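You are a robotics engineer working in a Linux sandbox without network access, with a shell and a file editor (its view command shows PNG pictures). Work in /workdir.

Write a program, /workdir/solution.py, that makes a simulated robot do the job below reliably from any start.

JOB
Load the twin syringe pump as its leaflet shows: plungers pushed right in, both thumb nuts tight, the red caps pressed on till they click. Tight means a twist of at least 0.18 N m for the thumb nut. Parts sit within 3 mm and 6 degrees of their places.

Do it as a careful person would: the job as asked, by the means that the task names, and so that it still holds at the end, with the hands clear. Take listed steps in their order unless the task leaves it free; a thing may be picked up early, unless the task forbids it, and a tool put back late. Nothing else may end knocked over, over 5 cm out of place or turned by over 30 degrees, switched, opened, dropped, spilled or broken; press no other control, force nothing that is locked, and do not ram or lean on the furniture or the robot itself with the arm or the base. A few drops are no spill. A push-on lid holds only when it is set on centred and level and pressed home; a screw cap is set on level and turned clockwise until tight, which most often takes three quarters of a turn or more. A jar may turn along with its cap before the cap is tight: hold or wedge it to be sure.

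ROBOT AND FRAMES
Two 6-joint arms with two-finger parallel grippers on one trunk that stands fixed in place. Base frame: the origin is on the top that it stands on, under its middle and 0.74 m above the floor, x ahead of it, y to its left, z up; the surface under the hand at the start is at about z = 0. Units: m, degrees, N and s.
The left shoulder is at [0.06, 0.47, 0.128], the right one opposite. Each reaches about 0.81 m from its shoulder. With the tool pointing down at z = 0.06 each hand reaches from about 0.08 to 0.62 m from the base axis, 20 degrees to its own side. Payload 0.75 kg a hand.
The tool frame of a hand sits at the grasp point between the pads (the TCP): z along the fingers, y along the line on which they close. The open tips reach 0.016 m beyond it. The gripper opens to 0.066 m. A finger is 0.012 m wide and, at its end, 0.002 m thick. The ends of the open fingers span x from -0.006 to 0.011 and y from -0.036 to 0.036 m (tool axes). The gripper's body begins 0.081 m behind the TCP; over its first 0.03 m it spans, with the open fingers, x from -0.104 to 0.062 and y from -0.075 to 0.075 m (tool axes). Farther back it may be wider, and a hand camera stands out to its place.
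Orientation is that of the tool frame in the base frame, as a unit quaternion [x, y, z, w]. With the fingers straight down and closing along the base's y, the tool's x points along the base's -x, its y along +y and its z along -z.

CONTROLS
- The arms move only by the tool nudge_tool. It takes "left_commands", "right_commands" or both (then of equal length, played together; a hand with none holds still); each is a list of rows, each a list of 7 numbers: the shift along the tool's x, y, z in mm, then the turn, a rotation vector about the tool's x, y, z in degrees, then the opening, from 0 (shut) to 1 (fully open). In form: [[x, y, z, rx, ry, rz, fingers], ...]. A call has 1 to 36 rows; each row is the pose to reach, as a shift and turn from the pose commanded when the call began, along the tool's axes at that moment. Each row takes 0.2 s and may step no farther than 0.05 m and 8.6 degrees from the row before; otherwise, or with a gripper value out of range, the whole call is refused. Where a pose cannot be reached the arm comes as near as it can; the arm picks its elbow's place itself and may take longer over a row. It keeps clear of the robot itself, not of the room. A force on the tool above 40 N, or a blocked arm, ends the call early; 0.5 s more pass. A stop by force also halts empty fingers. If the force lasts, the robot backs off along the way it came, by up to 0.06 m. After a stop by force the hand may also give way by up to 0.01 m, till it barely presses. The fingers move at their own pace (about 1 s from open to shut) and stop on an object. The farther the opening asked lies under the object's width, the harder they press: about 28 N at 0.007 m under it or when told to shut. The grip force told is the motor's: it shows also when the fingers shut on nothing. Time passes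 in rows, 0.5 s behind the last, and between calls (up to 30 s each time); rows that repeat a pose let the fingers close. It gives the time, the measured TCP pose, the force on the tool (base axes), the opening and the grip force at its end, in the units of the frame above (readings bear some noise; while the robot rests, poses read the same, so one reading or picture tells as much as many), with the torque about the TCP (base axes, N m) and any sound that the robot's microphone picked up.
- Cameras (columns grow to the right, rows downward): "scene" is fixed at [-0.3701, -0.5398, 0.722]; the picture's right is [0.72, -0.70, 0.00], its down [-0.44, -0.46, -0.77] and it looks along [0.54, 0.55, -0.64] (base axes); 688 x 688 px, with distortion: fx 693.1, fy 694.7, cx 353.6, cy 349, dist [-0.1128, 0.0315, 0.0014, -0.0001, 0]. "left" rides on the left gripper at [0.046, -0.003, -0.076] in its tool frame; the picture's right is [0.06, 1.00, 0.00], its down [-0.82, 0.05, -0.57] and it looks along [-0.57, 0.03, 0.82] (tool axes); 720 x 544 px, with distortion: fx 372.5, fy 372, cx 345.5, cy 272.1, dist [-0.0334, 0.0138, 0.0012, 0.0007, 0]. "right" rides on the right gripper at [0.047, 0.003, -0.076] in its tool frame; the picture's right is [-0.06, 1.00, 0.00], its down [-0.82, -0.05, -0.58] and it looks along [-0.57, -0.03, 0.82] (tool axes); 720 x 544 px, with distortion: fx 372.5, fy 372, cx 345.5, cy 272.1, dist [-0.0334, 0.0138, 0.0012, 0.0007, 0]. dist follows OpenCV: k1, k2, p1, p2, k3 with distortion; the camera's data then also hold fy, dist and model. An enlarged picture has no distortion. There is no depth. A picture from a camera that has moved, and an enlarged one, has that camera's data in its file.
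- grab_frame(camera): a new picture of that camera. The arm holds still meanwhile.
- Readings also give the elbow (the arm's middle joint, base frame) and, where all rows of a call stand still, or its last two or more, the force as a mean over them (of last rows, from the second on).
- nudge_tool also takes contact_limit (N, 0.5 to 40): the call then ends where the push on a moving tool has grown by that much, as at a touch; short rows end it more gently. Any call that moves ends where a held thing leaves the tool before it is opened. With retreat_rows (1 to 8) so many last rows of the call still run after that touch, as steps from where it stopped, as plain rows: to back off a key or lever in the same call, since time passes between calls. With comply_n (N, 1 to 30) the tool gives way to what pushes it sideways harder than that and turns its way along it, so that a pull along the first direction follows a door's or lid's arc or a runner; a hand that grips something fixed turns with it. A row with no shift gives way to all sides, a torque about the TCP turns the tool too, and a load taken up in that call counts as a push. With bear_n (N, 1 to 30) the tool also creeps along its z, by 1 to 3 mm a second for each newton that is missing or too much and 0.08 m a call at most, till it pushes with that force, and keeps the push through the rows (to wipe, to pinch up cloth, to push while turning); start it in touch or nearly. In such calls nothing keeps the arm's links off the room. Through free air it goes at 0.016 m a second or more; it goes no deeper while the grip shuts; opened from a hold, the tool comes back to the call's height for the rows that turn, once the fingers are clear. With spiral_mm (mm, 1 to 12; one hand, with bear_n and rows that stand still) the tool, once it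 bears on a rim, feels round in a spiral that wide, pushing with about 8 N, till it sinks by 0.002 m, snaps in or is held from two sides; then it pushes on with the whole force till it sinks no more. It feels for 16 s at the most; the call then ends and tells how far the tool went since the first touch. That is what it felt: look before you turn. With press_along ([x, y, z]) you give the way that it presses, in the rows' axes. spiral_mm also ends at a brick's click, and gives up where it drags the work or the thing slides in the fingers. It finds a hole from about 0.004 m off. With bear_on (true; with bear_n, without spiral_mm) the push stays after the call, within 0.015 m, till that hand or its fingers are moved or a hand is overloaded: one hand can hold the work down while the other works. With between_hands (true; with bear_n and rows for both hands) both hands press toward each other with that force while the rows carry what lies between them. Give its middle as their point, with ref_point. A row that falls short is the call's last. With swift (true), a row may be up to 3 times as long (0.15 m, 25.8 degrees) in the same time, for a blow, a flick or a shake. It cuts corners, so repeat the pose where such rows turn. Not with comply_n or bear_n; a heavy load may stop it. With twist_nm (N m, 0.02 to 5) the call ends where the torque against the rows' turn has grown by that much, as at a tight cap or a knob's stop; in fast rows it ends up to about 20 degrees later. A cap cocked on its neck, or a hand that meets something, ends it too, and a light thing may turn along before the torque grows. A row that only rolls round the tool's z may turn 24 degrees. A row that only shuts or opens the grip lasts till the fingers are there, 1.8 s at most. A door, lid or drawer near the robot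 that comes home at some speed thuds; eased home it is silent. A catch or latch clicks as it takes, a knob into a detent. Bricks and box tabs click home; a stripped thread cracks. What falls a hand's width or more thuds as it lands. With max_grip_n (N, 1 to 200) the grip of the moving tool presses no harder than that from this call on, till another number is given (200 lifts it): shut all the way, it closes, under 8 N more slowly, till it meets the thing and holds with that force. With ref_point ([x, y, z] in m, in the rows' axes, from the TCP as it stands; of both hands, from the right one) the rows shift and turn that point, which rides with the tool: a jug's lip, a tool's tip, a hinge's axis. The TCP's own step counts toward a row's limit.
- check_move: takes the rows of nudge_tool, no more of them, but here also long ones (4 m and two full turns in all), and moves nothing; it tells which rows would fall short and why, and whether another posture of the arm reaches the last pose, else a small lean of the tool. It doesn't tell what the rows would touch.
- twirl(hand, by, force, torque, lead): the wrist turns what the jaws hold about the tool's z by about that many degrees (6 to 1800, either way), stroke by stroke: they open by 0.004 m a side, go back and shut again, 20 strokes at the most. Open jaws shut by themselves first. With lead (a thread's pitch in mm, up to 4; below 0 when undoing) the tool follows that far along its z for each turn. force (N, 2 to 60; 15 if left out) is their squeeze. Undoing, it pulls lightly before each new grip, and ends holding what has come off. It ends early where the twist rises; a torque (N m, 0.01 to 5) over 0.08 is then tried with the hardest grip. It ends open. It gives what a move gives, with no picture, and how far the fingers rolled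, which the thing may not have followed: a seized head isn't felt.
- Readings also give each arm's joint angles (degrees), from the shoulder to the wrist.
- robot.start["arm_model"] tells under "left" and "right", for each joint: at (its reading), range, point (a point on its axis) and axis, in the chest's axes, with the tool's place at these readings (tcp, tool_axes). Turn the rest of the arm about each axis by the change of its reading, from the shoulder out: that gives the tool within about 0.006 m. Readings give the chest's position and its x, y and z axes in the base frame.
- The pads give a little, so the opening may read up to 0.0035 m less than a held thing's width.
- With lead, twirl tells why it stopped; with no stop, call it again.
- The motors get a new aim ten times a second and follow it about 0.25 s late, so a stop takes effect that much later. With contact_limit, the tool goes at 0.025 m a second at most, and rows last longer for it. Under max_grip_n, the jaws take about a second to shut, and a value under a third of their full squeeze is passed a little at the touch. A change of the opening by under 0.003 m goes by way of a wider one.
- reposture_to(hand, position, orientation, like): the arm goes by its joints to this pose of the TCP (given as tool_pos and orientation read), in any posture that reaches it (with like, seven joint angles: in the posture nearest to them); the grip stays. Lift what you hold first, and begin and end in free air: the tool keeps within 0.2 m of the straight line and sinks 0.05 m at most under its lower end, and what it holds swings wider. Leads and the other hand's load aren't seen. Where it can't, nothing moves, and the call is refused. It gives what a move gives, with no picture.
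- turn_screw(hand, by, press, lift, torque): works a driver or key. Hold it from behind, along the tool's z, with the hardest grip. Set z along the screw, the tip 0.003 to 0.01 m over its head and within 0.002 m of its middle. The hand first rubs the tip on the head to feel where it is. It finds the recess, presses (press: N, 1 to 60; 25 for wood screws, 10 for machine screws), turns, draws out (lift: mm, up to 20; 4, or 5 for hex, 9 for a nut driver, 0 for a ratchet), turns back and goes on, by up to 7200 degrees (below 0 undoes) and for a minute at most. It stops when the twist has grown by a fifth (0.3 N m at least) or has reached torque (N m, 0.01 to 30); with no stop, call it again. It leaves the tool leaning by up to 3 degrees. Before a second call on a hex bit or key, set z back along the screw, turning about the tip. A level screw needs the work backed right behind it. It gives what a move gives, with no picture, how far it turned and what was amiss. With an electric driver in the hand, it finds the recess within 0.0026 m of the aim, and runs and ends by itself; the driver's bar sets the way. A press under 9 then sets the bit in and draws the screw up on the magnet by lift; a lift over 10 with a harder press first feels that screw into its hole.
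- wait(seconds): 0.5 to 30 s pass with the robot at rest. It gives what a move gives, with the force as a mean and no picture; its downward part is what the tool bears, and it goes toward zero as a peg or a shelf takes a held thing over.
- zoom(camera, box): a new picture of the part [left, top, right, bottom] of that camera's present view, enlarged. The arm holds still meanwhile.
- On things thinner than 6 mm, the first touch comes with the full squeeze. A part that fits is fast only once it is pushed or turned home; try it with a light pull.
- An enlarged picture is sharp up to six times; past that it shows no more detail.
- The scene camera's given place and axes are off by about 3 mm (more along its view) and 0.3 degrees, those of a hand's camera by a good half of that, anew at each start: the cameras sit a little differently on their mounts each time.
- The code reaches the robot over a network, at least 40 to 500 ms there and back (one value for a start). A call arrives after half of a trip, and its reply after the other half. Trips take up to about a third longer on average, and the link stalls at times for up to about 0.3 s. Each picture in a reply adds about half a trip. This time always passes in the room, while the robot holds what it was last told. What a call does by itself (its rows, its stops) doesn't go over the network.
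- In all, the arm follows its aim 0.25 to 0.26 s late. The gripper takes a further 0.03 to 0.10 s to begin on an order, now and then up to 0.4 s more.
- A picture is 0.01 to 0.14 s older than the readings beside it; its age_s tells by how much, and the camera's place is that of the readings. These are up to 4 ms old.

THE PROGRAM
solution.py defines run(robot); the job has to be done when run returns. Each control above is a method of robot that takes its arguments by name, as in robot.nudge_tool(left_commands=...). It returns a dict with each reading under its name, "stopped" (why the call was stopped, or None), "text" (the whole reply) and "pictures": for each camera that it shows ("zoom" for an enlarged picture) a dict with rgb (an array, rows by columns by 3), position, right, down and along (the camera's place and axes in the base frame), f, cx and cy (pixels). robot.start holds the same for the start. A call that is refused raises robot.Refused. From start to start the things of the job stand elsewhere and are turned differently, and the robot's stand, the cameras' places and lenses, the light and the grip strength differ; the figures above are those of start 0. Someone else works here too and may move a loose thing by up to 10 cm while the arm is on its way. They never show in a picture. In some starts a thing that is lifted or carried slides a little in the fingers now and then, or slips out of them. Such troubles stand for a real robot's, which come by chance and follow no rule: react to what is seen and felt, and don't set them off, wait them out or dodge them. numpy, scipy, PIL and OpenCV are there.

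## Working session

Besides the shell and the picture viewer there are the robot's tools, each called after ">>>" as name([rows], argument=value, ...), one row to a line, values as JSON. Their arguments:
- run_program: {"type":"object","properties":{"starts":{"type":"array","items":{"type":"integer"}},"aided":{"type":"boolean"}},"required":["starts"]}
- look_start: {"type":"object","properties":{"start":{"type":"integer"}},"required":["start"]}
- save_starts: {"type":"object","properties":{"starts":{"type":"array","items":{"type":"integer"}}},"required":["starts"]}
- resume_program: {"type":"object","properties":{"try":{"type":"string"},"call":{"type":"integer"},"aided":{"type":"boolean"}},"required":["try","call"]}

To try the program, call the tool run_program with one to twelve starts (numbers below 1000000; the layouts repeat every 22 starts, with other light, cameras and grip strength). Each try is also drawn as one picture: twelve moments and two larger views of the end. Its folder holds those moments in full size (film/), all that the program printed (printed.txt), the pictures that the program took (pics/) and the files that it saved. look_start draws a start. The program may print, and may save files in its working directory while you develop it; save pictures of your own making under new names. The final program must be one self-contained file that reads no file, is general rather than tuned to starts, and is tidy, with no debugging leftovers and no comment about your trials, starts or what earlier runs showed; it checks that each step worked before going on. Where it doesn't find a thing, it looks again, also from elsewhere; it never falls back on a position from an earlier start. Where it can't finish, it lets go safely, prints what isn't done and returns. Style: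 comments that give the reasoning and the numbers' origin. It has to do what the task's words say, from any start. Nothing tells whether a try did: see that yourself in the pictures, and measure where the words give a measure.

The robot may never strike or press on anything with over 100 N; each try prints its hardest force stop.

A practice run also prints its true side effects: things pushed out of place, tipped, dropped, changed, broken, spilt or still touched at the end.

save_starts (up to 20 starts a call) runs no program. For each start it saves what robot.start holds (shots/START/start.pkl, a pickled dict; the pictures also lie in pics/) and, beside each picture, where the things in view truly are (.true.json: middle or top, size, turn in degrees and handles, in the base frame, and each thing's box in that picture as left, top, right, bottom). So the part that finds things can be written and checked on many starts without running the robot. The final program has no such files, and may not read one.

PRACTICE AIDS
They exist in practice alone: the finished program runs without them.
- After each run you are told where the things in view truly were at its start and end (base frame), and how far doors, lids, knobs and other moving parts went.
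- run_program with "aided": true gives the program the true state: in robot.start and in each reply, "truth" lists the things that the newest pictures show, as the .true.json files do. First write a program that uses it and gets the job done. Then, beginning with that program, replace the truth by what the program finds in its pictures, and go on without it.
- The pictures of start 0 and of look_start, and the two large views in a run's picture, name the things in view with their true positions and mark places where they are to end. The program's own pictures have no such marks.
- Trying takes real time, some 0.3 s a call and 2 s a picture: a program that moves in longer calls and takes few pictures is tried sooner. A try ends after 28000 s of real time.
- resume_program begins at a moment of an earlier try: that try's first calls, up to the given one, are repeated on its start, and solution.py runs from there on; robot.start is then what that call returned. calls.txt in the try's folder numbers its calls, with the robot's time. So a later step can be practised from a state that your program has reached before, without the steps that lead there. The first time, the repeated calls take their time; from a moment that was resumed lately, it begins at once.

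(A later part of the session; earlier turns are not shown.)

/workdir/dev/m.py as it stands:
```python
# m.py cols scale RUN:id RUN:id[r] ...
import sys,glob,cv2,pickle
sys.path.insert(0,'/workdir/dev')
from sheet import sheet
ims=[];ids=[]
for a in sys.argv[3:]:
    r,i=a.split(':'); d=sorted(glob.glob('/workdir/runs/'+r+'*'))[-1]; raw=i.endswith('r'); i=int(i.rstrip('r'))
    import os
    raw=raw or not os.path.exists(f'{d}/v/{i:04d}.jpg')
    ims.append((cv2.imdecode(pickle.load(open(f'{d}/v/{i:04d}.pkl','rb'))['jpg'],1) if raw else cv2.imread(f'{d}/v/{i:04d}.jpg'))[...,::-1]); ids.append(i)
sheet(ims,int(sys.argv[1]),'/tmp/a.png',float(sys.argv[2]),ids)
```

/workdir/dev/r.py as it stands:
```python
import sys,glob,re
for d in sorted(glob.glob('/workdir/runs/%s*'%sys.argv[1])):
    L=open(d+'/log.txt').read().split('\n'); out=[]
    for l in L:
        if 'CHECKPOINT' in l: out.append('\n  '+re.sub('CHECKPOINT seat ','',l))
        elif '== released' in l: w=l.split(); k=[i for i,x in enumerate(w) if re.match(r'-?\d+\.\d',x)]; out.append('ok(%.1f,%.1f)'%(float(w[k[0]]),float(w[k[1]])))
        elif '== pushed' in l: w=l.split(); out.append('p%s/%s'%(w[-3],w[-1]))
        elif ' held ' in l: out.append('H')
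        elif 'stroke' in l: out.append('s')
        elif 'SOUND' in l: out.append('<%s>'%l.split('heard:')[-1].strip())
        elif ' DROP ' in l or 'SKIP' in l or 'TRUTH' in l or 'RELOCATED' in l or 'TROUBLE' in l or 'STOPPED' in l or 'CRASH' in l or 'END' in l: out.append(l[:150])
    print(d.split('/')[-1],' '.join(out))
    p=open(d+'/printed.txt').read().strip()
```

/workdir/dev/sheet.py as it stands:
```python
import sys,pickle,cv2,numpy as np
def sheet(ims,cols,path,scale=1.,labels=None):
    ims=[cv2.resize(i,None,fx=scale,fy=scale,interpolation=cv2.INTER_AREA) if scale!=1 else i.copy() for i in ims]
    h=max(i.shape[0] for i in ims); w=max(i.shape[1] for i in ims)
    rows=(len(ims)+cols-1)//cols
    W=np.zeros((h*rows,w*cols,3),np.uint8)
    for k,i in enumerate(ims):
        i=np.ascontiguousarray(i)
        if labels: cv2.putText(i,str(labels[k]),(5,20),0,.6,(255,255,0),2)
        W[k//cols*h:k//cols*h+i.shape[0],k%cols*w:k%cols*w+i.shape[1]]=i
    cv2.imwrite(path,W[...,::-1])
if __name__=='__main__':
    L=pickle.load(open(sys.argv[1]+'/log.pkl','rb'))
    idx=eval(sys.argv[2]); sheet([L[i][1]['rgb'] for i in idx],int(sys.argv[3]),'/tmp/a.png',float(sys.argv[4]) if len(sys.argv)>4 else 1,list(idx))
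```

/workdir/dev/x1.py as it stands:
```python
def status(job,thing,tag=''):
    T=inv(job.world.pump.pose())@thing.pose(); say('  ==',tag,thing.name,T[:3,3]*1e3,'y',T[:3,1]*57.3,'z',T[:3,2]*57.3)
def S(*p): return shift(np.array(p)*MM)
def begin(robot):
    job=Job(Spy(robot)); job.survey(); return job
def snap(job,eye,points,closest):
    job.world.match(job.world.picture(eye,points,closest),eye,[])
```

```bash
cd /workdir; python dev/r.py 039; grep -n -B14 -A3 'TROUBLE' runs/039_start31/log.txt | cut -c1-230
```

```text
039_start25 
  [21] 0 barrel H p-0.2/0.6 ok(-0.5,0.3) 
  [65] 1 barrel H p0.1/0.6 ok(-0.1,0.6) 
  [110] 2 clamp bar H H p0.4/0.4 ok(1.2,0.7) 
  [175] 3 thumb nut H H p-1.7/1.6 s s s s s s s s ok(-6.7,0.3) 
  [384] 4 plunger H p29.3/1.5 p-0.9/1.5 ok(-0.6,1.4) 
  [435] 5 plunger H p29.5/1.1 p0.1/1.3 ok(0.2,1.3) 
  [481] 6 yoke H p1.6/0.8 ok(0.2,0.8) 
  [526] 7 thumb nut H p-0.9/0.6 s s s s s s s s ok(-5.5,0.5) 
  [699] 8 cap H H <snap> ok(-0.6,1.9) 
  [768] 9 cap H H <snap> ok(-1.4,1.7) [842] END
039_start28 
  [27] 0 barrel H p-0.3/1.0 ok(0.2,0.4) 
  [71] 1 barrel H p-0.3/0.8 ok(0.1,0.5) 
  [119] 2 clamp bar H H p0.1/0.8 ok(0.9,0.4) 
  [188] 3 thumb nut H H p-0.8/0.2 s s s s s s s s ok(-6.1,0.3) 
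  [375] 4 plunger H p28.1/1.0 p-0.2/1.3 ok(0.2,1.6) 
  [427] 5 plunger H p28.4/0.3 p0.6/1.2 ok(1.0,1.1) 
  [477] 6 yoke [480] TROUBLE the picture does not show the yoke as expected 
  [480] 6 yoke H H p18.3/0.7 p2.3/0.9 ok(0.4,0.7) 
  [556] 7 thumb nut H p0.0/0.3 s s s s s s s s ok(-5.0,0.5) 
  [702] 8 cap H H <snap> ok(-1.0,1.5) 
  [763] 9 cap H [798] TROUBLE the picture does not show the cap as expected 
  [798] 9 cap H <snap> ok(-1.2,1.6) [844] END
039_start30 
  [24] 0 barrel H p-0.3/0.9 ok(-0.8,0.9) 
  [60] 1 barrel H p-0.4/0.3 ok(-0.6,0.3) 
  [105] 2 clamp bar H H p0.1/0.5 ok(0.4,0.5) 
  [170] 3 thumb nut H H p-1.2/0.2 s s s s s s s s ok(-6.0,0.1) 
  [349] 4 plunger H p29.6/0.4 p-0.1/3.4 ok(0.3,1.0) 
  [398] 5 plunger H p29.1/1.1 p-1.7/3.8 ok(-0.6,2.1) 
  [443] 6 yoke H p18.4/1.1 p0.7/1.4 ok(0.7,0.9) 
  [487] 7 thumb nut H p-0.4/0.3 s s s s s s s s ok(-5.5,0.4) 
  [640] 8 cap H H <snap> ok(-1.0,1.3) 
  [703] 9 cap H H <snap> ok(-0.2,1.2) [767] END
039_start31 
  [36] 0 barrel H p-0.2/0.7 ok(-0.7,0.9) 
  [76] 1 barrel H p0.1/0.5 ok(-0.1,0.2) 
  [114] 2 clamp bar H H p0.3/0.5 ok(1.1,0.3) 
  [191] 3 thumb nut H H p-1.7/0.7 s s s s s s s s ok(-6.3,0.3) 
  [408] 4 plunger [424] TROUBLE the fingers do not get round the plunger 
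  [424] 4 plunger H p28.1/0.7 p-0.3/1.1 ok(-0.3,1.5) 
  [482] 5 plunger H p28.3/1.2 p-0.7/0.2 ok(-0.1,0.1) 
  [536] 6 yoke H p1.3/0.8 ok(0.3,0.5) 
  [585] 7 thumb nut H [605] TROUBLE the thumb nut sits in the hand so that it cannot go to its place 
  [605] 7 thumb nut H p-0.3/0.2 s s s s s s s s s ok(-5.0,0.8) 
  [797] 8 cap H H <snap> ok(-0.8,2.0) 
  [869] 9 cap H [895] TROUBLE the right arm was stopped on its way: out of reach, approached as far as the arm can: row 2 (row 2: the arm would meet the robot's body; 
  [895] 9 cap H H <snap> ok(-0.3,1.9) [976] END
362-[405] 0.08302075495181409 [0.0, 0.0, 0.11, 0.12, 0.15, 0.19, 0.22, 0.25, 0.22, 0.21, 0.27, 0.32, 0.26]
363-[408] look left pump 0.82/389 board 0.20/33 thumb 0.79/39 | pump 0.83/387 thumb 0.79/39 cam [-0.   0.7  0.   0.1 -0.2 -0.2] 1.7s
364-[408]   == released thumb nut -6.326603440689854 0.270830531793532 []
365-[408] CHECKPOINT seat 4 plunger
366-[408] plan plunger cost 1.9 right grip 2 gape 17 False
367-[412]    ground plunger [-0.2 -0. ] -0.6 doubt 0 up [-0.1  0.2 57.3]
368-[412] look right pump 0.97/41 board 0.86/234 plung 0.86/141 cam [-0.3  0.7 -0.7  0.1  0.1 -0.2] 0.4s
369-[414]    ground plunger [-0.3 -0. ] -0.5 doubt 0 up [-0.1  0.3 57.3]
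370-[414] look right pump 0.94/30 board 0.83/207 plung 0.88/153 cam [ 0.1 -0.1  0.3  0.   0.2  0. ] 0.4s
371-[416]    settle stands on something [-1.7 -0.9 -4.6] [-0.3 -4.7 22.6]
372-[418]    ground plunger [-0.4 -0. ] -0.5 doubt 0 up [-0.1  0.3 57.3]
373-[418] look right pump 0.94/36 board 0.85/165 plung 0.85/166 cam [ 0.2 -0.1 -0.1 -0.   0.1 -0. ] 0.4s
374-[420]    settle stands on something [-0.8 -0.9 -4.6] [ -4.1 -11.5  21.6]
375-[423]    settle stands on something [-1.7 -0.9 -4.5] [ -4.  -13.1  24.5]
376:[424] TROUBLE the fingers do not get round the plunger
377-[424] CHECKPOINT seat 4 plunger
378-[427] look scene pump 0.73/219 board 0.79/280 cam [-0.1 -0.2 -0.3 -0.   0.  -0. ] 0.2s
379-[430] look right pump 0.92/210 board 0.89/396 cam [-0.4  0.  -0.9 -0.1 -0.4  0.1] 0.2s
--
522-[588]    hub 0.95 0.04
523-[588]    ground thumb nut [ 0.  -0.1] 1.7 doubt 0 up [ 0.  -0.  57.3]
524-[588] look right board 0.90/110 thumb 0.75/57 cam [ 1.1 -2.4 -1.4 -0.1 -0.1 -0.1] 0.2s
525-[590]    hub 0.92 0.05
526-[590]    ground thumb nut [ 0.1 -0. ] 1.5 doubt 0 up [ 0.1 -0.1 57.3]
527-[590] look right board 0.79/60 thumb 0.77/71 cam [ 0.3 -0.5  1.6  0.2  0.1  0.1] 0.7s
528-[595]    hub 0.90 0.05
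529-[595]    ground thumb nut [ 0.2 -0.1] 1.1 doubt 0 up [ 0.1 -0.1 57.3]
530-[595] look right board 0.81/56 thumb 0.73/82 cam [ 0.3 -0.2  0.4  0.2  0.1  0. ] 0.8s
531-[602]    hub 0.90 0.07
532-[602] look right board 0.86/81 thumb 0.82/55 cam [-0.6  0.4  0.5  0.3  0.   0.2] 0.1s
533-[602] held [-0.2 -0.  20.1] 0.0238 22.1
534-[604]    hub 0.91 0.06
535-[604] look right pump 0.91/217 thumb 0.85/35 cam [-0.7 -0.5 -1.7 -0.2 -0.2  0.4] 0.2s
536:[605] TROUBLE the thumb nut sits in the hand so that it cannot go to its place
537-[605] CHECKPOINT seat 7 thumb nut
538-[607]    hub 0.90 0.07
539-[607] look right board 0.95/105 thumb 0.82/53 cam [ 0.8 -1.3 -0.8  0.4  0.2 -0.1] 0.1s
--
680-[866]    push left 3.7 borne 3.0 [-0.5  0.  -2.3] [ 0.   1.  -0.2] F [-0.1 15.4 -1.9]
681-[869] look left pump 0.92/150 board 0.85/103 cap 0.90/27 cam [-0.5 -0.1  0.1 -0.   0.1  0.1] 0.3s
682-[869]   == released cap -0.8074164379340172 2.01889956176142 ['snap']
683-[869] CHECKPOINT seat 9 cap
684-[869] plan cap cost 4.6 right grip 6 gape 17 [100. -31.   6.   0.   0.   1.]
685-[874]    ground cap [ 0.6 -0. ] -0.9 doubt 0 up [-0.1 -0.5 57.3]
686-[874] look right pump 0.88/12 board 0.92/353 cap 0.92/51 cam [ 0.2  0.9 -0.   0.3  0.  -0.2] 0.4s
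687-[876]    ground cap [ 0.6 -0. ] -0.8 doubt 0 up [-0.1 -0.5 57.3]
688-[876] look right pump 0.95/8 board 0.91/406 cap 0.91/59 | board 0.91/406 cap 0.91/59 cam [ 0.2  0.3 -0.3  0.   0.1 -0. ] 0.5s
689-[884]    ground cap [0.7 0. ] -0.8 doubt 0 up [-0.1 -0.6 57.3]
690-[884] look right board 0.87/235 cap 0.90/68 cam [0.  0.1 0.1 0.1 0.1 0. ] 0.3s
691-[891] look right pump 0.93/4 board 0.91/263 cap 0.90/45 | board 0.91/263 cap 0.90/45 cam [-0.6  0.3 -0.3 -0.  -0.  -0.1] 0.4s
692-[891] held [15.8 -0.2 11.2] 0.0122 22.4
693-[893] look right pump 0.97/62 board 0.92/76 cap 0.87/45 cam [ 0.5  1.2 -1.6 -0.2 -0.  -0.1] 0.1s
694:[895] TROUBLE the right arm was stopped on its way: out of reach, approached as far as the arm can: row 2 (row 2: the arm would meet the robot's body; short by 0.005 m and 0.0 degrees)
695-[895] CHECKPOINT seat 9 cap
696-[897] look right pump 0.92/4 board 0.90/270 cap 0.89/44 | board 0.90/268 cap 0.89/44 cam [-0.3  0.5  0.4  0.2  0.1 -0.1] 0.3s
697-[900]    push left 11.6 borne -6.1 [-0.2 -1.1  0. ] [-0.3  0.9  0.1] F [-1.9  1.2  2.6]
```

```bash
cd /workdir; grep -n -B10 -A3 'TROUBLE' runs/039_start28/log.txt | cut -c1-230; ls runs/039_start28; cat runs/039_start28/printed.txt
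```

```text
384-[470]    push left 4.2 borne 1.0 [ 0.1 -0.  -2.1] [0.3 0.6 0.2] F [ -5.4 -23.7  -2. ]
385-[471]    push left 4.1 borne 4.9 [ 0.9 -0.  -5.1] [0.1 2.  0.1] F [ -9.2 -34.3   0. ]
386-[472]    push left 1.8 borne 6.0 [ 1.  -0.  -4.3] [0.1 1.3 0.1] F [ -7.2 -26.8   2.9]
387-[474] look right pump 0.85/184 barre 0.79/55 plung 0.90/44 cam [-0.5  0.2 -0.2  0.1 -0.   0.1] 0.3s
388-[474]   == pushed left 1.8 short 0.6 aside 1.2
389-[477] look right pump 0.79/227 plung 0.88/38 cam [-0.1 -0.3  0.1 -0.  -0.   0. ] 0.2s
390-[477]   == released plunger 0.9755940251679474 1.137528114561378 []
391-[477] CHECKPOINT seat 6 yoke
392-[477] plan yoke cost 1.9 right grip 15 gape 17 False
393-[480] look right board 0.88/80 yoke 0.03/176 | board 0.88/79 cam [-0.1 -0.8 -0.3  0.2  0.  -0.2] 0.8s
394:[480] TROUBLE the picture does not show the yoke as expected
395-[480] CHECKPOINT seat 6 yoke
396-[483] look scene pump 0.76/164 board 0.93/298 cam [-0.1 -0.3 -0.2 -0.   0.   0. ] 0.3s
397-[486] look right board 0.89/145 cam [ 0.7  0.1  0.1  0.1 -0.3 -0. ] 0.1s
--
600-[781] held [15.3 -0.1  9.5] 0.0118 29.5
601-[783] look right pump 0.98/41 board 0.92/68 cap 0.87/44 cam [ 7.4  1.2 -3.8  0.2  0.7  0.3] 0.1s
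602-[786]    push left 12.5 borne -3.3 [ 0.3 -0.   0. ] [-0.   0.1  0.1] F [0.6 2.2 3.4]
603-[787]    push left 11.2 borne -0.9 [ 0.1 -0.9  0. ] [-0.1  0.1  0.1] F [0.3 1.9 9.3]
604-[788]    push left 11.2 borne 3.6 [ 0.1 -0.9  0. ] [-0.1 -0.2  0.1] F [-0.3 -3.4 16.8]
605-[789]    push left 11.2 borne 6.0 [ 0.2 -0.7  0. ] [ 0.  -0.5  0. ] F [ 1.1 -5.1 19.9]
606-[793]    ground cap [0. 0.] 2.0 doubt 0 up [ 0.1 -0.  57.3]
607-[793] look right pump 0.80/61 board 0.92/74 cap 0.91/58 cam [-0.8 -0.2 -0.  -0.1 -0.2 -0.1] 0.3s
608-[793] plan cap cost 0.1 left grip 16 gape 17 False
609-[798] look left pump 0.96/48 board 0.75/203 cap 0.09/44 | pump 0.96/48 board 0.76/205 cam [-0.1 -0.2 -0.6  0.2 -0.2 -0.1] 1.3s
610:[798] TROUBLE the picture does not show the cap as expected
611-[798] CHECKPOINT seat 9 cap
612-[801] look scene pump 0.73/143 board 0.93/317 cam [ 0.2 -0.5 -0.5 -0.  -0.  -0. ] 0.2s
613-[804] look right pump 0.92/164 board 0.88/347 cam [-3.7 -1.2  1.5 -0.2 -0.3  0. ] 0.3s
calls.txt
ck
film
film.png
joints.pkl
log.txt
pics
printed.txt
replies.txt
solution.py
v
trying again: the picture does not show the yoke as expected
trying again: the picture does not show the cap as expected
```

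```bash
cd /workdir; sed -n 393,408p runs/039_start28/log.txt | cut -c1-200; sed -n 609,630p runs/039_start28/log.txt | cut -c1-200; python dev/m.py 3 0.7 039_start31:414 039_start31:418 039_start31:604 039_start28:480 039_start28:793 039_start28:798
```

```text
[480] look right board 0.88/80 yoke 0.03/176 | board 0.88/79 cam [-0.1 -0.8 -0.3  0.2  0.  -0.2] 0.8s
[480] TROUBLE the picture does not show the yoke as expected
[480] CHECKPOINT seat 6 yoke
[483] look scene pump 0.76/164 board 0.93/298 cam [-0.1 -0.3 -0.2 -0.   0.   0. ] 0.3s
[486] look right board 0.89/145 cam [ 0.7  0.1  0.1  0.1 -0.3 -0. ] 0.1s
[486]    guess yoke colour 0.98 support 0.94/128 [ 238.1 -466.1   17.3] 126 up [ 0.   0.  57.3]
[486]    guess yoke colour 0.98 support 0.88/165 [ 237.2 -469.1   17.3] -52 up [ 0.   0.  57.3]
[486]    guess yoke colour 0.89 support 0.78/141 [ 236.3 -463.9   22. ] 126 up [  0.  -57.3   0. ]
[486]    guess yoke colour 0.88 support 0.74/152 [ 238.4 -473.    17.3] -54 up [  0.    0.  -57.3]
[486]    guess yoke colour 0.87 support 0.75/178 [ 240.2 -470.4   17.3] 126 up [  0.    0.  -57.3]
[486]    guess yoke colour 0.86 support 0.77/175 [ 236.3 -464.    22. ] 126 up [ 0.  57.3  0. ]
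[486]    guess yoke colour 0.98 support 0.06/85 [ 253.9 -398.    25.3] 142 up [ 5.8 -5.1 56.8]
[486]    guess yoke colour 0.98 support 0.00/0 [183.9  60.5  83.7] 0 up [ 0.1 -0.1 57.3]
[486]    ground yoke [-45.2  -6.2] -3.8 doubt 14 up [-0.8  1.4 57.3]
[489] look right board 0.74/50 cam [-1.6 -0.5  0.   0.2 -0.4 -0.2] 0.4s
[489]    flips [-109.8  -22.2  -68.6]
[798] look left pump 0.96/48 board 0.75/203 cap 0.09/44 | pump 0.96/48 board 0.76/205 cam [-0.1 -0.2 -0.6  0.2 -0.2 -0.1] 1.3s
[798] TROUBLE the picture does not show the cap as expected
[798] CHECKPOINT seat 9 cap
[801] look scene pump 0.73/143 board 0.93/317 cam [ 0.2 -0.5 -0.5 -0.  -0.  -0. ] 0.2s
[804] look right pump 0.92/164 board 0.88/347 cam [-3.7 -1.2  1.5 -0.2 -0.3  0. ] 0.3s
[804]    guess cap colour 0.94 support 0.84/20 [107.  -39.6   6. ] -178 up [ 0.   0.  57.3]
[804]    guess cap colour 0.92 support 0.95/19 [106.8 -39.6   6. ] 0 up [ 0.   0.  57.3]
[804]    guess cap colour 0.69 support 0.53/19 [106.1 -43.4   6. ] 45 up [ 0.   0.  57.3]
[804]    guess cap colour 0.67 support 0.45/18 [107.5 -36.    6. ] -132 up [ 0.   0.  57.3]
[804]    guess cap colour 0.67 support 0.61/21 [107.1 -48.2  11. ] 0 up [ 0.  57.3  0. ]
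[804]    guess cap colour 0.66 support 0.64/20 [106.8 -48.1  11. ] 162 up [ 0.  57.3  0. ]
[804]    guess cap colour 0.94 support 0.91/19 [ 99.6 -40.5   8.1] 0 up [ 0.1  0.1 57.3]
[804]    guess cap colour 0.94 support 0.38/11 [218.1 215.8  82.2] 0 up [ 0.1  0.1 57.3]
[804]    ground cap [ 0. -0.] -2.4 doubt 0 up [ 0.  -0.  57.3]
[807] look right pump 0.91/176 board 0.92/88 cam [-0.9 -0.1  0.1 -0.   0.2  0.1] 0.3s
[807]    ground cap [ 0.2 -0. ] -0.7 doubt 0 up [ 0.  -0.1 57.3]
[807] look right cap 0.90/26 cam [-0.  0. -0.  0.  0.  0.] 0.3s
[808]    ground cap [ 0.2 -0. ] -1.0 doubt 0 up [ 0.1 -0.1 57.3]
[808] look right cap 0.90/114 cam [-0.1  0.1 -0.2  0.   0.   0. ] 0.2s
[808] groove -2.099999999999999 0.41569767441860467
[808] plan cap cost 0.3 left grip 16 gape 17 False
[813]    ground cap [ 0.1 -0. ] -0.6 doubt 0 up [ 0.1 -0.1 57.3]
```

View /tmp/a.png

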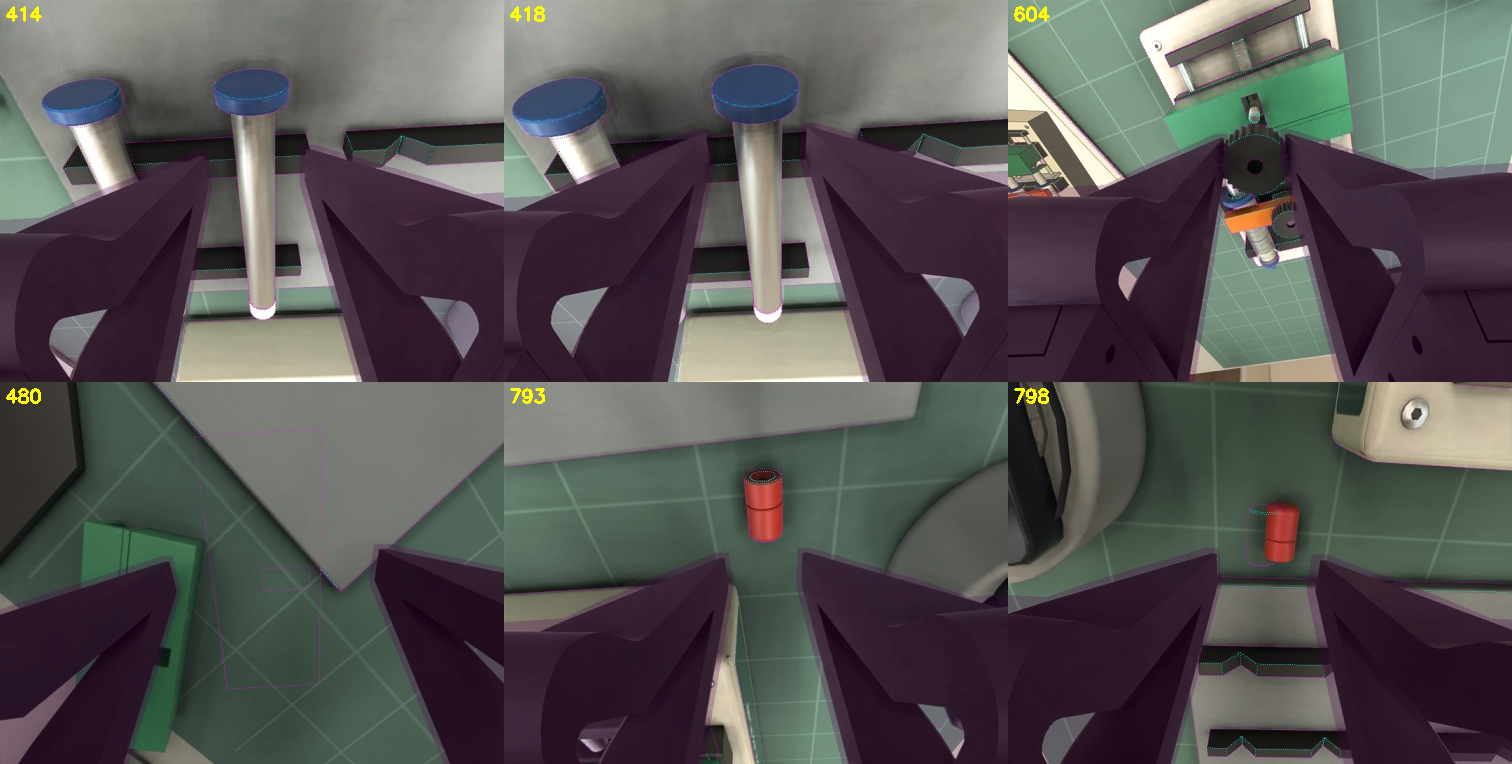

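```bash
cd /workdir; grep -H 'left the tool' runs/0[23]*/log.txt | cut -c1-220; echo; for d in runs/036_start0 runs/03*_start1; do echo $d; grep -n -B6 -A6 'left the tool' $d/log.txt | cut -c1-200; done; ls runs; cat build.sh; cat dev/off.py dev/sub.py
```

```text
runs/025_start0/log.txt:[423] STOPPED nudge_tool stopped in row 1 (left hand): the held thing left the tool; the commanded pose is now the measured one
runs/033_start1/log.txt:[165] STOPPED nudge_tool stopped in row 15 (right hand): the held thing left the tool; the commanded pose is now the measured one
runs/033_start1/log.txt:[165] TROUBLE the right arm was stopped on its way: stopped in row 15 (right hand): the held thing left the tool; the commanded pose is now the measured one
runs/034_start3/log.txt:[348] STOPPED nudge_tool stopped in row 4 (left hand): the held thing left the tool; the commanded pose is now the measured one
runs/034_start3/log.txt:[348] TROUBLE the left wrist was stopped: stopped in row 4 (left hand): the held thing left the tool; the commanded pose is now the measured one
runs/034_start3/log.txt:[379] STOPPED nudge_tool stopped in row 4 (left hand): the held thing left the tool; the commanded pose is now the measured one
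runs/034_start3/log.txt:[379] TROUBLE the left wrist was stopped: stopped in row 4 (left hand): the held thing left the tool; the commanded pose is now the measured one
runs/034_start3/log.txt:[409] STOPPED nudge_tool stopped in row 4 (left hand): the held thing left the tool; the commanded pose is now the measured one
runs/034_start3/log.txt:[409] TROUBLE the left wrist was stopped: stopped in row 4 (left hand): the held thing left the tool; the commanded pose is now the measured one
runs/034_start3/log.txt:[442] STOPPED nudge_tool stopped in row 1 (left hand): the held thing left the tool; the commanded pose is now the measured one
runs/034_start3/log.txt:[442] TROUBLE the left wrist was stopped: stopped in row 1 (left hand): the held thing left the tool; the commanded pose is now the measured one
runs/034_start3/log.txt:[471] STOPPED nudge_tool stopped in row 4 (left hand): the held thing left the tool; the commanded pose is now the measured one
runs/034_start3/log.txt:[471] TROUBLE the left wrist was stopped: stopped in row 4 (left hand): the held thing left the tool; the commanded pose is now the measured one
runs/034_start3/log.txt:[501] STOPPED nudge_tool stopped in row 4 (left hand): the held thing left the tool; the commanded pose is now the measured one
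runs/034_start3/log.txt:[501] TROUBLE the left wrist was stopped: stopped in row 4 (left hand): the held thing left the tool; the commanded pose is now the measured one
runs/034_start3/log.txt:[527] STOPPED nudge_tool stopped in row 4 (left hand): the held thing left the tool; the commanded pose is now the measured one
runs/034_start3/log.txt:[527] TROUBLE the left wrist was stopped: stopped in row 4 (left hand): the held thing left the tool; the commanded pose is now the measured one
runs/034_start3/log.txt:[557] STOPPED nudge_tool stopped in row 4 (left hand): the held thing left the tool; the commanded pose is now the measured one
runs/034_start3/log.txt:[557] TROUBLE the left wrist was stopped: stopped in row 4 (left hand): the held thing left the tool; the commanded pose is now the measured one
runs/034_start4/log.txt:[351] STOPPED nudge_tool stopped in row 4 (left hand): the held thing left the tool; the commanded pose is now the measured one
runs/034_start4/log.txt:[351] TROUBLE the left wrist was stopped: stopped in row 4 (left hand): the held thing left the tool; the commanded pose is now the measured one
runs/034_start4/log.txt:[384] STOPPED nudge_tool stopped in row 1 (left hand): the held thing left the tool; the commanded pose is now the measured one
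runs/034_start4/log.txt:[384] TROUBLE the left wrist was stopped: stopped in row 1 (left hand): the held thing left the tool; the commanded pose is now the measured one
runs/034_start4/log.txt:[413] STOPPED nudge_tool stopped in row 4 (left hand): the held thing left the tool; the commanded pose is now the measured one
runs/034_start4/log.txt:[413] TROUBLE the left wrist was stopped: stopped in row 4 (left hand): the held thing left the tool; the commanded pose is now the measured one
runs/034_start4/log.txt:[449] STOPPED nudge_tool stopped in row 4 (left hand): the held thing left the tool; the commanded pose is now the measured one
runs/034_start4/log.txt:[449] TROUBLE the left wrist was stopped: stopped in row 4 (left hand): the held thing left the tool; the commanded pose is now the measured one
runs/034_start4/log.txt:[756] STOPPED nudge_tool stopped in row 1 (right hand): the held thing left the tool; the commanded pose is now the measured one
runs/034_start4/log.txt:[756] TROUBLE the right wrist was stopped: stopped in row 1 (right hand): the held thing left the tool; the commanded pose is now the measured one
runs/034_start4/log.txt:[790] STOPPED nudge_tool stopped in row 4 (left hand): the held thing left the tool; the commanded pose is now the measured one
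runs/034_start4/log.txt:[790] TROUBLE the left wrist was stopped: stopped in row 4 (left hand): the held thing left the tool; the commanded pose is now the measured one
runs/034_start4/log.txt:[817] STOPPED nudge_tool stopped in row 1 (left hand): the held thing left the tool; the commanded pose is now the measured one
runs/034_start4/log.txt:[817] TROUBLE the left wrist was stopped: stopped in row 1 (left hand): the held thing left the tool; the commanded pose is now the measured one
runs/034_start4/log.txt:[843] STOPPED nudge_tool stopped in row 3 (left hand): the held thing left the tool; the commanded pose is now the measured one
runs/034_start4/log.txt:[843] TROUBLE the left wrist was stopped: stopped in row 3 (left hand): the held thing left the tool; the commanded pose is now the measured one
runs/034_start4/log.txt:[876] STOPPED nudge_tool stopped in row 4 (left hand): the held thing left the tool; the commanded pose is now the measured one
runs/034_start4/log.txt:[876] TROUBLE the left wrist was stopped: stopped in row 4 (left hand): the held thing left the tool; the commanded pose is now the measured one
runs/034_start4/log.txt:[908] STOPPED nudge_tool stopped in row 4 (left hand): the held thing left the tool; the commanded pose is now the measured one
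runs/034_start4/log.txt:[908] TROUBLE the left wrist was stopped: stopped in row 4 (left hand): the held thing left the tool; the commanded pose is now the measured one
runs/034_start4/log.txt:[942] STOPPED nudge_tool stopped in row 4 (left hand): the held thing left the tool; the commanded pose is now the measured one
runs/034_start4/log.txt:[942] TROUBLE the left wrist was stopped: stopped in row 4 (left hand): the held thing left the tool; the commanded pose is now the measured one
runs/034_start4/log.txt:[975] STOPPED nudge_tool stopped in row 4 (left hand): the held thing left the tool; the commanded pose is now the measured one
runs/034_start4/log.txt:[975] TROUBLE the left wrist was stopped: stopped in row 4 (left hand): the held thing left the tool; the commanded pose is now the measured one
runs/035_start1/log.txt:[517] STOPPED nudge_tool stopped in row 13 (left hand): the held thing left the tool; the commanded pose is now the measured one
runs/035_start1/log.txt:[517] TROUBLE the left arm was stopped on its way: stopped in row 13 (left hand): the held thing left the tool; the commanded pose is now the measured one
runs/036_start0/log.txt:[165] STOPPED nudge_tool stopped in row 8 (left hand): the held thing left the tool; the commanded pose is now the measured one
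runs/036_start0/log.txt:[165] TROUBLE the left arm was stopped on its way: stopped in row 8 (left hand): the held thing left the tool; the commanded pose is now the measured one
runs/036_start3/log.txt:[374] STOPPED nudge_tool stopped in row 2 (left hand): the held thing left the tool; the commanded pose is now the measured one
runs/036_start3/log.txt:[445] STOPPED nudge_tool stopped in row 2 (left hand): the held thing left the tool; the commanded pose is now the measured one
runs/036_start3/log.txt:[495] STOPPED nudge_tool stopped in row 1 (left hand): the held thing left the tool; the commanded pose is now the measured one
runs/036_start3/log.txt:[522] STOPPED nudge_tool stopped in row 2 (left hand): the held thing left the tool; the commanded pose is now the measured one

runs/036_start0
212-[158]    ground clamp bar [-0.2  0.2] 2.1
213-[158] look left pump 0.93/23 board 0.50/25 clamp 0.97/121 | pump 0.93/24 clamp 0.97/121 cam [ 0.8 -0.1  0.9 -0.2 -0.2  0.1] 0.8s
214-[161]    ground clamp bar [-0.5  0.2] 1.4
215-[161] look left pump 0.86/16 board 0.56/9 clamp 0.96/144 cam [-0.6 -0.2  0.3  0.   0.1 -0.2] 0.2s
216-[163]    ground clamp bar [-0.4  0.1] 1.2
217-[163] look left pump 0.65/8 board 0.50/2 clamp 0.95/158 | board 0.51/2 clamp 0.95/157 | clamp 0.95/157 cam [ 0.  -0.1  0.  -0.  -0.  -0. ] 0.2s
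218:[165] STOPPED nudge_tool stopped in row 8 (left hand): the held thing left the tool; the commanded pose is now the measured one
219:[165] TROUBLE the left arm was stopped on its way: stopped in row 8 (left hand): the held thing left the tool; the commanded pose is now the measured one
220-[165] CHECKPOINT seat 2 clamp bar
221-[169] look scene pump 0.84/147 board 0.72/254 cam [-0.2  0.2  0.   0.   0.  -0. ] 0.2s
222-[172] look right pump 0.85/209 cam [ 0.2 -0.2  0.9  0.2 -0.1  0.3] 0.1s
223-[172] look right clamp 0.52/106 cam [-2.1  0.8  0.7  0.  -0.   0.1] 0.3s
224-[176] look left pump 0.85/338 board 0.81/224 cam [ 1.3 -0.1 -0.1 -0.   0.1  0. ] 0.3s
225-[176] look left barre 0.81/89 cam [ 0.  0. -0.  0. -0. -0.] 0.1s
runs/033_start1
161-[151]   relay 4.744723204845095 1 5 [310.  -0.   0.] -90.00000000000001 168 3.963473204845096
162-[154] look right pump 0.95/10 board 0.83/331 clamp 0.99/113 cam [-0.6 -0.   1.1  0.   0.2  0.1] 0.1s
163-[156] look right pump 0.00/0 board 0.81/260 clamp 0.99/135 | board 0.81/260 clamp 0.99/135 cam [ 0.1 -0.1 -0.1  0.1 -0.   0. ] 0.3s
164-[160] look right pump 0.00/0 board 0.76/217 clamp 0.99/156 | board 0.76/221 clamp 0.99/156 cam [ 0.1 -0.2  0.3  0.1  0.   0. ] 0.4s
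165-[164] look right pump 0.96/2 board 0.87/276 clamp 0.97/121 | board 0.87/272 clamp 0.97/121 cam [-0.1  0.3  0.  -0.2  0.  -0. ] 0.4s
166-[164] held [ 2.2 -0.  16.9] 0.0149 32.8
167:[165] STOPPED nudge_tool stopped in row 15 (right hand): the held thing left the tool; the commanded pose is now the measured one
168:[165] TROUBLE the right arm was stopped on its way: stopped in row 15 (right hand): the held thing left the tool; the commanded pose is now the measured one
169-[169] look scene pump 0.74/201 board 0.89/276 cam [ 0.  -0.3 -0.1 -0.  -0.   0. ] 0.2s
170-[172] look right pump 0.91/284 board 0.92/52 cam [ 0.4 -0.6 -0.  -0.1  0.2 -0.1] 0.2s
171-[172] look right clamp 0.04/72 cam [0. 0. 0. 0. 0. 0.] 0.3s
172-[172]    guess clamp bar colour 0.94 support 0.99/73 [175.  -23.2   4.1] 172
173-[172]    guess clamp bar colour 0.93 support 0.99/73 [173.7 -24.3   4.1] -7
174-[172]    guess clamp bar colour 0.66 support 0.65/79 [153.4 -21.    4.1] 175
runs/035_start1
332-[489] plan yoke cost 0.4 left grip 5 gape 0.017 lay [0] False
333-[494] look left pump 0.91/22 board 0.61/94 yoke 0.92/162 cam [ 0.1 -0.2  0.6  0.   0.   0.1] 0.9s
334-[498] look left pump 0.82/11 board 0.53/54 yoke 0.91/195 cam [ 0.   0.3 -0.7 -0.   0.1  0.1] 0.4s
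335-[506] look left pump 0.00/0 board 0.52/46 yoke 0.90/196 | board 0.52/44 yoke 0.90/196 cam [ 0.3  0.1 -0.5  0.   0.1 -0. ] 1.0s
336-[516] look left pump 0.92/23 board 0.52/33 yoke 0.88/167 cam [-0.   0.3 -0.7  0.1  0.2 -0.3] 0.7s
337-[516] held [-0.1 -7.7 31.4] 0.0432 32.8
338:[517] STOPPED nudge_tool stopped in row 13 (left hand): the held thing left the tool; the commanded pose is now the measured one
339:[517] TROUBLE the left arm was stopped on its way: stopped in row 13 (left hand): the held thing left the tool; the commanded pose is now the measured one
340-[517] CHECKPOINT seat 6 yoke
341-[520] look scene pump 0.73/170 board 0.90/306 cam [ 0.1 -0.5 -0.3 -0.  -0.   0. ] 0.1s
342-[523] look left board 0.00/0 cam [0. 0. 0. 0. 0. 0.] 0.1s
343-[523]    guess yoke colour 0.88 support 0.51/134 [323.7  10.7  17.3] 80
344-[523]    guess yoke colour 0.85 support 0.15/87 [302.9  23.8  52. ] 146
345-[523]    guess yoke colour 0.83 support 0.21/84 [298.7  13.6  52. ] -35
runs/036_start1
002_start0
003_start0
004_start7
004_start8
005_start0
005_start3
006_start0
007_start0
008_start0
009_start2
010_start2
011_start2
012_start2
012_start4
013_start0
014_start0
014_start1
014_start10
014_start2
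014_start3
014_start4
014_start5
014_start6
014_start7
014_start8
014_start9
015_start0
016_start0
017_start0
018_start0
019_start0
020_start0
021_start0
022_start0
023_start0
024_start0
025_start0
026_start0
027_start0
028_start0
029_start0
030_start0
031_start0
032_start0
033_start1
033_start2
034_start3
034_start4
034_start5
034_start6
035_start1
035_start5
035_start6
035_start7
036_start0
036_start1
036_start3
036_start6
037_start2
037_start4
037_start8
037_start9
038_start8
039_start25
039_start28
039_start30
039_start31
#!/bin/bash
# ./build.sh            -> final solution.py ;  ./build.sh x.py -> dev build with tail + experiment
cd /workdir
python - "$@" <<'PY'
import sys,glob
parts=[open(f).read().strip('\n') for f in sorted(glob.glob('src/[0-9]*.py'))]
if len(sys.argv)>1: parts+=[open('dev/tail.py').read()]+[open(f).read() for f in sys.argv[1:]]
s='\n\n\n'.join(parts)+'\n'; compile(s,'solution.py','exec'); open('solution.py','w').write(s)
PY
import glob,os
os.environ['OMP_NUM_THREADS']='1'
for f in sorted(glob.glob('/workdir/src/[0-9]*.py'))+['/workdir/dev/tail.py','/workdir/dev/x1.py']: exec(compile(open(f).read(),f,'exec'))
say=print
class NoRobot: start=None; Refused=Exception
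def ck(run,n): return load(glob.glob(f'/workdir/runs/{run}*/ck/{n}.pkl')[0],Spy(NoRobot()))
def replay(job,run,n):
    d=pickle.load(open(glob.glob(f'/workdir/runs/{run}*/v/{n:04d}.pkl')[0],'rb')); w=job.world
    p=Picture(dict(d['shot'],rgb=cv2.imdecode(d['jpg'],1)[...,::-1]))
    if d['eye']=='scene': return p,w.scene
    arm=w.left if d['eye']=='left' else w.right
    arm.read=p.given@inv(arm.mount); arm.opening=d['opening']; arm.note_picture(p); p.hide(finger_solids(arm.opening),inv(arm.eye.local),int(p.f/70))
    return p,arm.eye
def omatch(w,p,eye,things):
    DEV['fits']=[]; seen=_match(w,p,eye,things)
    print('look',eye.name,' | '.join(' '.join('%s %.2f/%d' % (n[:5], f.support[i], f.count[i]) for i, n in enumerate(names)) for f, names in DEV['fits'])); return seen
def where(t): print('   ->',t.name,t.found and (t.middle()*1e3,'z',t.pose()[:3,2]*57.3,'y',t.pose()[:3,1]*57.3))
def sub(f,a,b):
    f='/workdir/'+f
    s=open(f).read(); assert s.count(a)==1,(f,a,s.count(a)); open(f,'w').write(s.replace(a,b))
```

```bash
cd /workdir; grep -n -A60 'DROP yoke' runs/037_start9/log.txt | cut -c1-170 | head -70; cat dev/m.py; ls runs/037_start9/ck
```

```text
409:[545] DROP yoke row 17 of 20 at [170.8  26.2 200.7]
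410-[547] TROUBLE test drop
411-[547] CHECKPOINT seat 6 yoke
412-[550] look scene pump 0.73/145 board 0.89/299 cam [-0.5 -0.2 -0.  -0.   0.  -0. ] 0.2s
413-[551] TRUTH before [([167.0, -33.0, 28.0], 90.0, 131)]
414-[554] look right pump 0.73/167 board 0.75/294 cam [-1.5  0.5  0.1  0.1 -0.   0.3] 0.3s
415-[554]    guess yoke colour 0.80 support 0.39/116 [162.9 -37.9  27.1] 176
416-[554]    guess yoke colour 0.80 support 0.20/141 [219.8 -62.7  61.8] 84
417-[554]    guess yoke colour 0.77 support 0.29/105 [185.6 -38.4  27.1] -1
418-[554]    guess yoke colour 0.76 support 0.13/114 [238.3 -61.7  61.8] 77
419-[554]    guess yoke colour 0.73 support 0.20/161 [238.6 -62.4  61.8] 104
420-[554]    guess yoke colour 0.73 support 0.33/124 [173.2 -38.8  31.8] -4
421-[554]    guess yoke colour 0.80 support 0.03/26 [172.1  27.6 201.5] 1
422-[554]    guess yoke colour 0.80 support 0.45/30 [182.8  61.1  83.8] 0
423-[556] look scene pump 0.77/201 board 0.87/423 cam [-0.4 -0.1 -0.3 -0.   0.  -0. ] 0.2s
424-[556]    guess yoke colour 0.95 support 0.65/52 [173.5 -29.4  17.3] -176
425-[556]    guess yoke colour 0.91 support 0.69/59 [168.8 -35.6  27.3] -1
426-[556]    guess yoke colour 0.80 support 0.52/45 [173.2 -28.4  17.3] -178
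427-[556]    guess yoke colour 0.80 support 0.52/37 [118.6 -45.7  62. ] 99
428-[556]    guess yoke colour 0.78 support 0.57/38 [119.3 -43.4  62. ] 95
429-[556]    guess yoke colour 0.76 support 0.75/64 [169.9 -28.   22. ] 177
430-[556]    guess yoke colour 0.95 support 0.29/55 [172.1  27.6 201.5] 1
431-[556]    guess yoke colour 0.95 support 0.51/56 [182.8  61.1  83.8] 0
432-[556]    ground yoke [57.3 -1.1] -4.8
433-[559] look right pump 0.88/52 board 0.70/232 cam [-0.8  0.7 -0.9  0.3  0.  -0.2] 1.5s
434-[559] look right yoke 0.48/52 cam [0. 0. 0. 0. 0. 0.] 0.4s
435-[559]    guess yoke colour 0.63 support 0.12/126 [247.6 -86.3  77.3] -126
436-[559]    guess yoke colour 0.60 support 0.10/156 [249.4 -84.8  77.3] -114
437-[559]    guess yoke colour 0.59 support 0.09/135 [248.5 -76.4  77.3] -47
438-[559]    guess yoke colour 0.59 support 0.39/98 [195.1 -49.1  27.3] 162
439-[559]    guess yoke colour 0.58 support 0.11/120 [247.4 -75.7  77.2] -13
440-[559]    guess yoke colour 0.58 support 0.27/73 [202.6 -51.   27.3] -16
441-[562] look right pump 0.80/263 board 0.82/325 cam [ 0.5 -0.8 -0.3 -0.4 -0.   0.2] 0.3s
442-[562]    guess yoke colour 0.81 support 0.46/63 [167.4 -23.9  17.3] 17
443-[562]    guess yoke colour 0.78 support 0.54/116 [174.6 -33.5  27.3] -174
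444-[562]    guess yoke colour 0.77 support 0.61/93 [172.9 -39.1  27.3] -3
445-[562]    guess yoke colour 0.65 support 0.60/106 [176.5 -35.9  32. ] 1
446-[562]    guess yoke colour 0.63 support 0.43/69 [173.4 -28.9  22. ] -5
447-[562]    guess yoke colour 0.63 support 0.19/80 [175.1 -44.6  27.3] 41
448-[562]    ground yoke [-21.   -0.6] 2.0
449-[565] look right pump 0.87/236 board 0.81/260 cam [ 0.6  0.4  0.2 -0.  -0.1  0. ] 0.3s
450-[565]    flips yoke [33.5 21.6 -2.8 19. ]
451-[565]    ground yoke [-17.9  -1.1] 3.4
452-[565] look right yoke 0.54/115 cam [ 0.  -0.1  0.2 -0.  -0.   0. ] 0.5s
453-[565] RELOCATED yoke [169.4 -36.7  30.8] up in its axes [ -1.6   0.1 100. ]
454-[565] TROUBLE no hand can take the yoke as it lies
455-[565] CHECKPOINT seat 6 yoke
456-[568] look scene pump 0.73/168 board 0.90/294 cam [-0.3 -0.2 -0.1 -0.   0.  -0. ] 0.2s
457-[569] TRUTH before [([167.0, -33.0, 28.0], 90.0, 131)]
458-[572] look right pump 0.83/91 board 0.78/313 cam [ 0.1 -0.9  0.3  0.2 -0.2  0.1] 0.2s
459-[572]    guess yoke colour 0.63 support 0.17/110 [200.1 -86.3  77.2] 36
460-[572]    guess yoke colour 0.59 support 0.29/52 [153.1 -46.2  27.2] -7
461-[572]    guess yoke colour 0.58 support 0.17/97 [200.4 -85.9  77.2] 35
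462-[572]    guess yoke colour 0.58 support 0.13/94 [209.6 -93.9  77.1] -124
463-[572]    guess yoke colour 0.56 support 0.23/142 [200.7 -94.7  77.2] 106
464-[572]    guess yoke colour 0.56 support 0.34/77 [158.3 -41.6  27.2] 178
465-[572]    guess yoke colour 0.63 support 0.54/61 [169.4 -36.7  30.8] 1
466-[572]    guess yoke colour 0.63 support 0.25/15 [182.7  61.1  83.7] 0
467-[574] look scene pump 0.76/199 board 0.87/423 cam [-0.4  0.1 -0.1  0.   0.  -0. ] 0.3s
468-[574]    guess yoke colour 0.94 support 0.64/50 [172.5 -28.9  17.3] -177
469-[574]    guess yoke colour 0.91 support 0.69/58 [168.6 -35.8  27.3] 0
# m.py cols scale RUN:id RUN:id[r] ...
import sys,glob,cv2,pickle
sys.path.insert(0,'/workdir/dev')
from sheet import sheet
ims=[];ids=[]
for a in sys.argv[3:]:
    r,i=a.split(':'); d=sorted(glob.glob('/workdir/runs/'+r+'*'))[-1]; raw=i.endswith('r'); i=int(i.rstrip('r'))
    import os
    raw=raw or not os.path.exists(f'{d}/v/{i:04d}.jpg')
    ims.append((cv2.imdecode(pickle.load(open(f'{d}/v/{i:04d}.pkl','rb'))['jpg'],1) if raw else cv2.imread(f'{d}/v/{i:04d}.jpg'))[...,::-1]); ids.append(i)
sheet(ims,int(sys.argv[1]),'/tmp/a.png',float(sys.argv[2]),ids)
110.pkl
182.pkl
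27.pkl
403.pkl
471.pkl
529.pkl
547.pkl
565.pkl
587.pkl
603.pkl
624.pkl
637.pkl
660.pkl
67.pkl
689.pkl
704.pkl
725.pkl
739.pkl
763.pkl
787.pkl
811.pkl
838.pkl
852.pkl
876.pkl
900.pkl
924.pkl
start
```

```bash
cd /workdir; python dev/m.py 3 0.7 037_start9:554r 037_start9:556r 037_start9:559r 037_start9:562r 037_start9:565r 037_start9:572r
```

```text
(no output)
```

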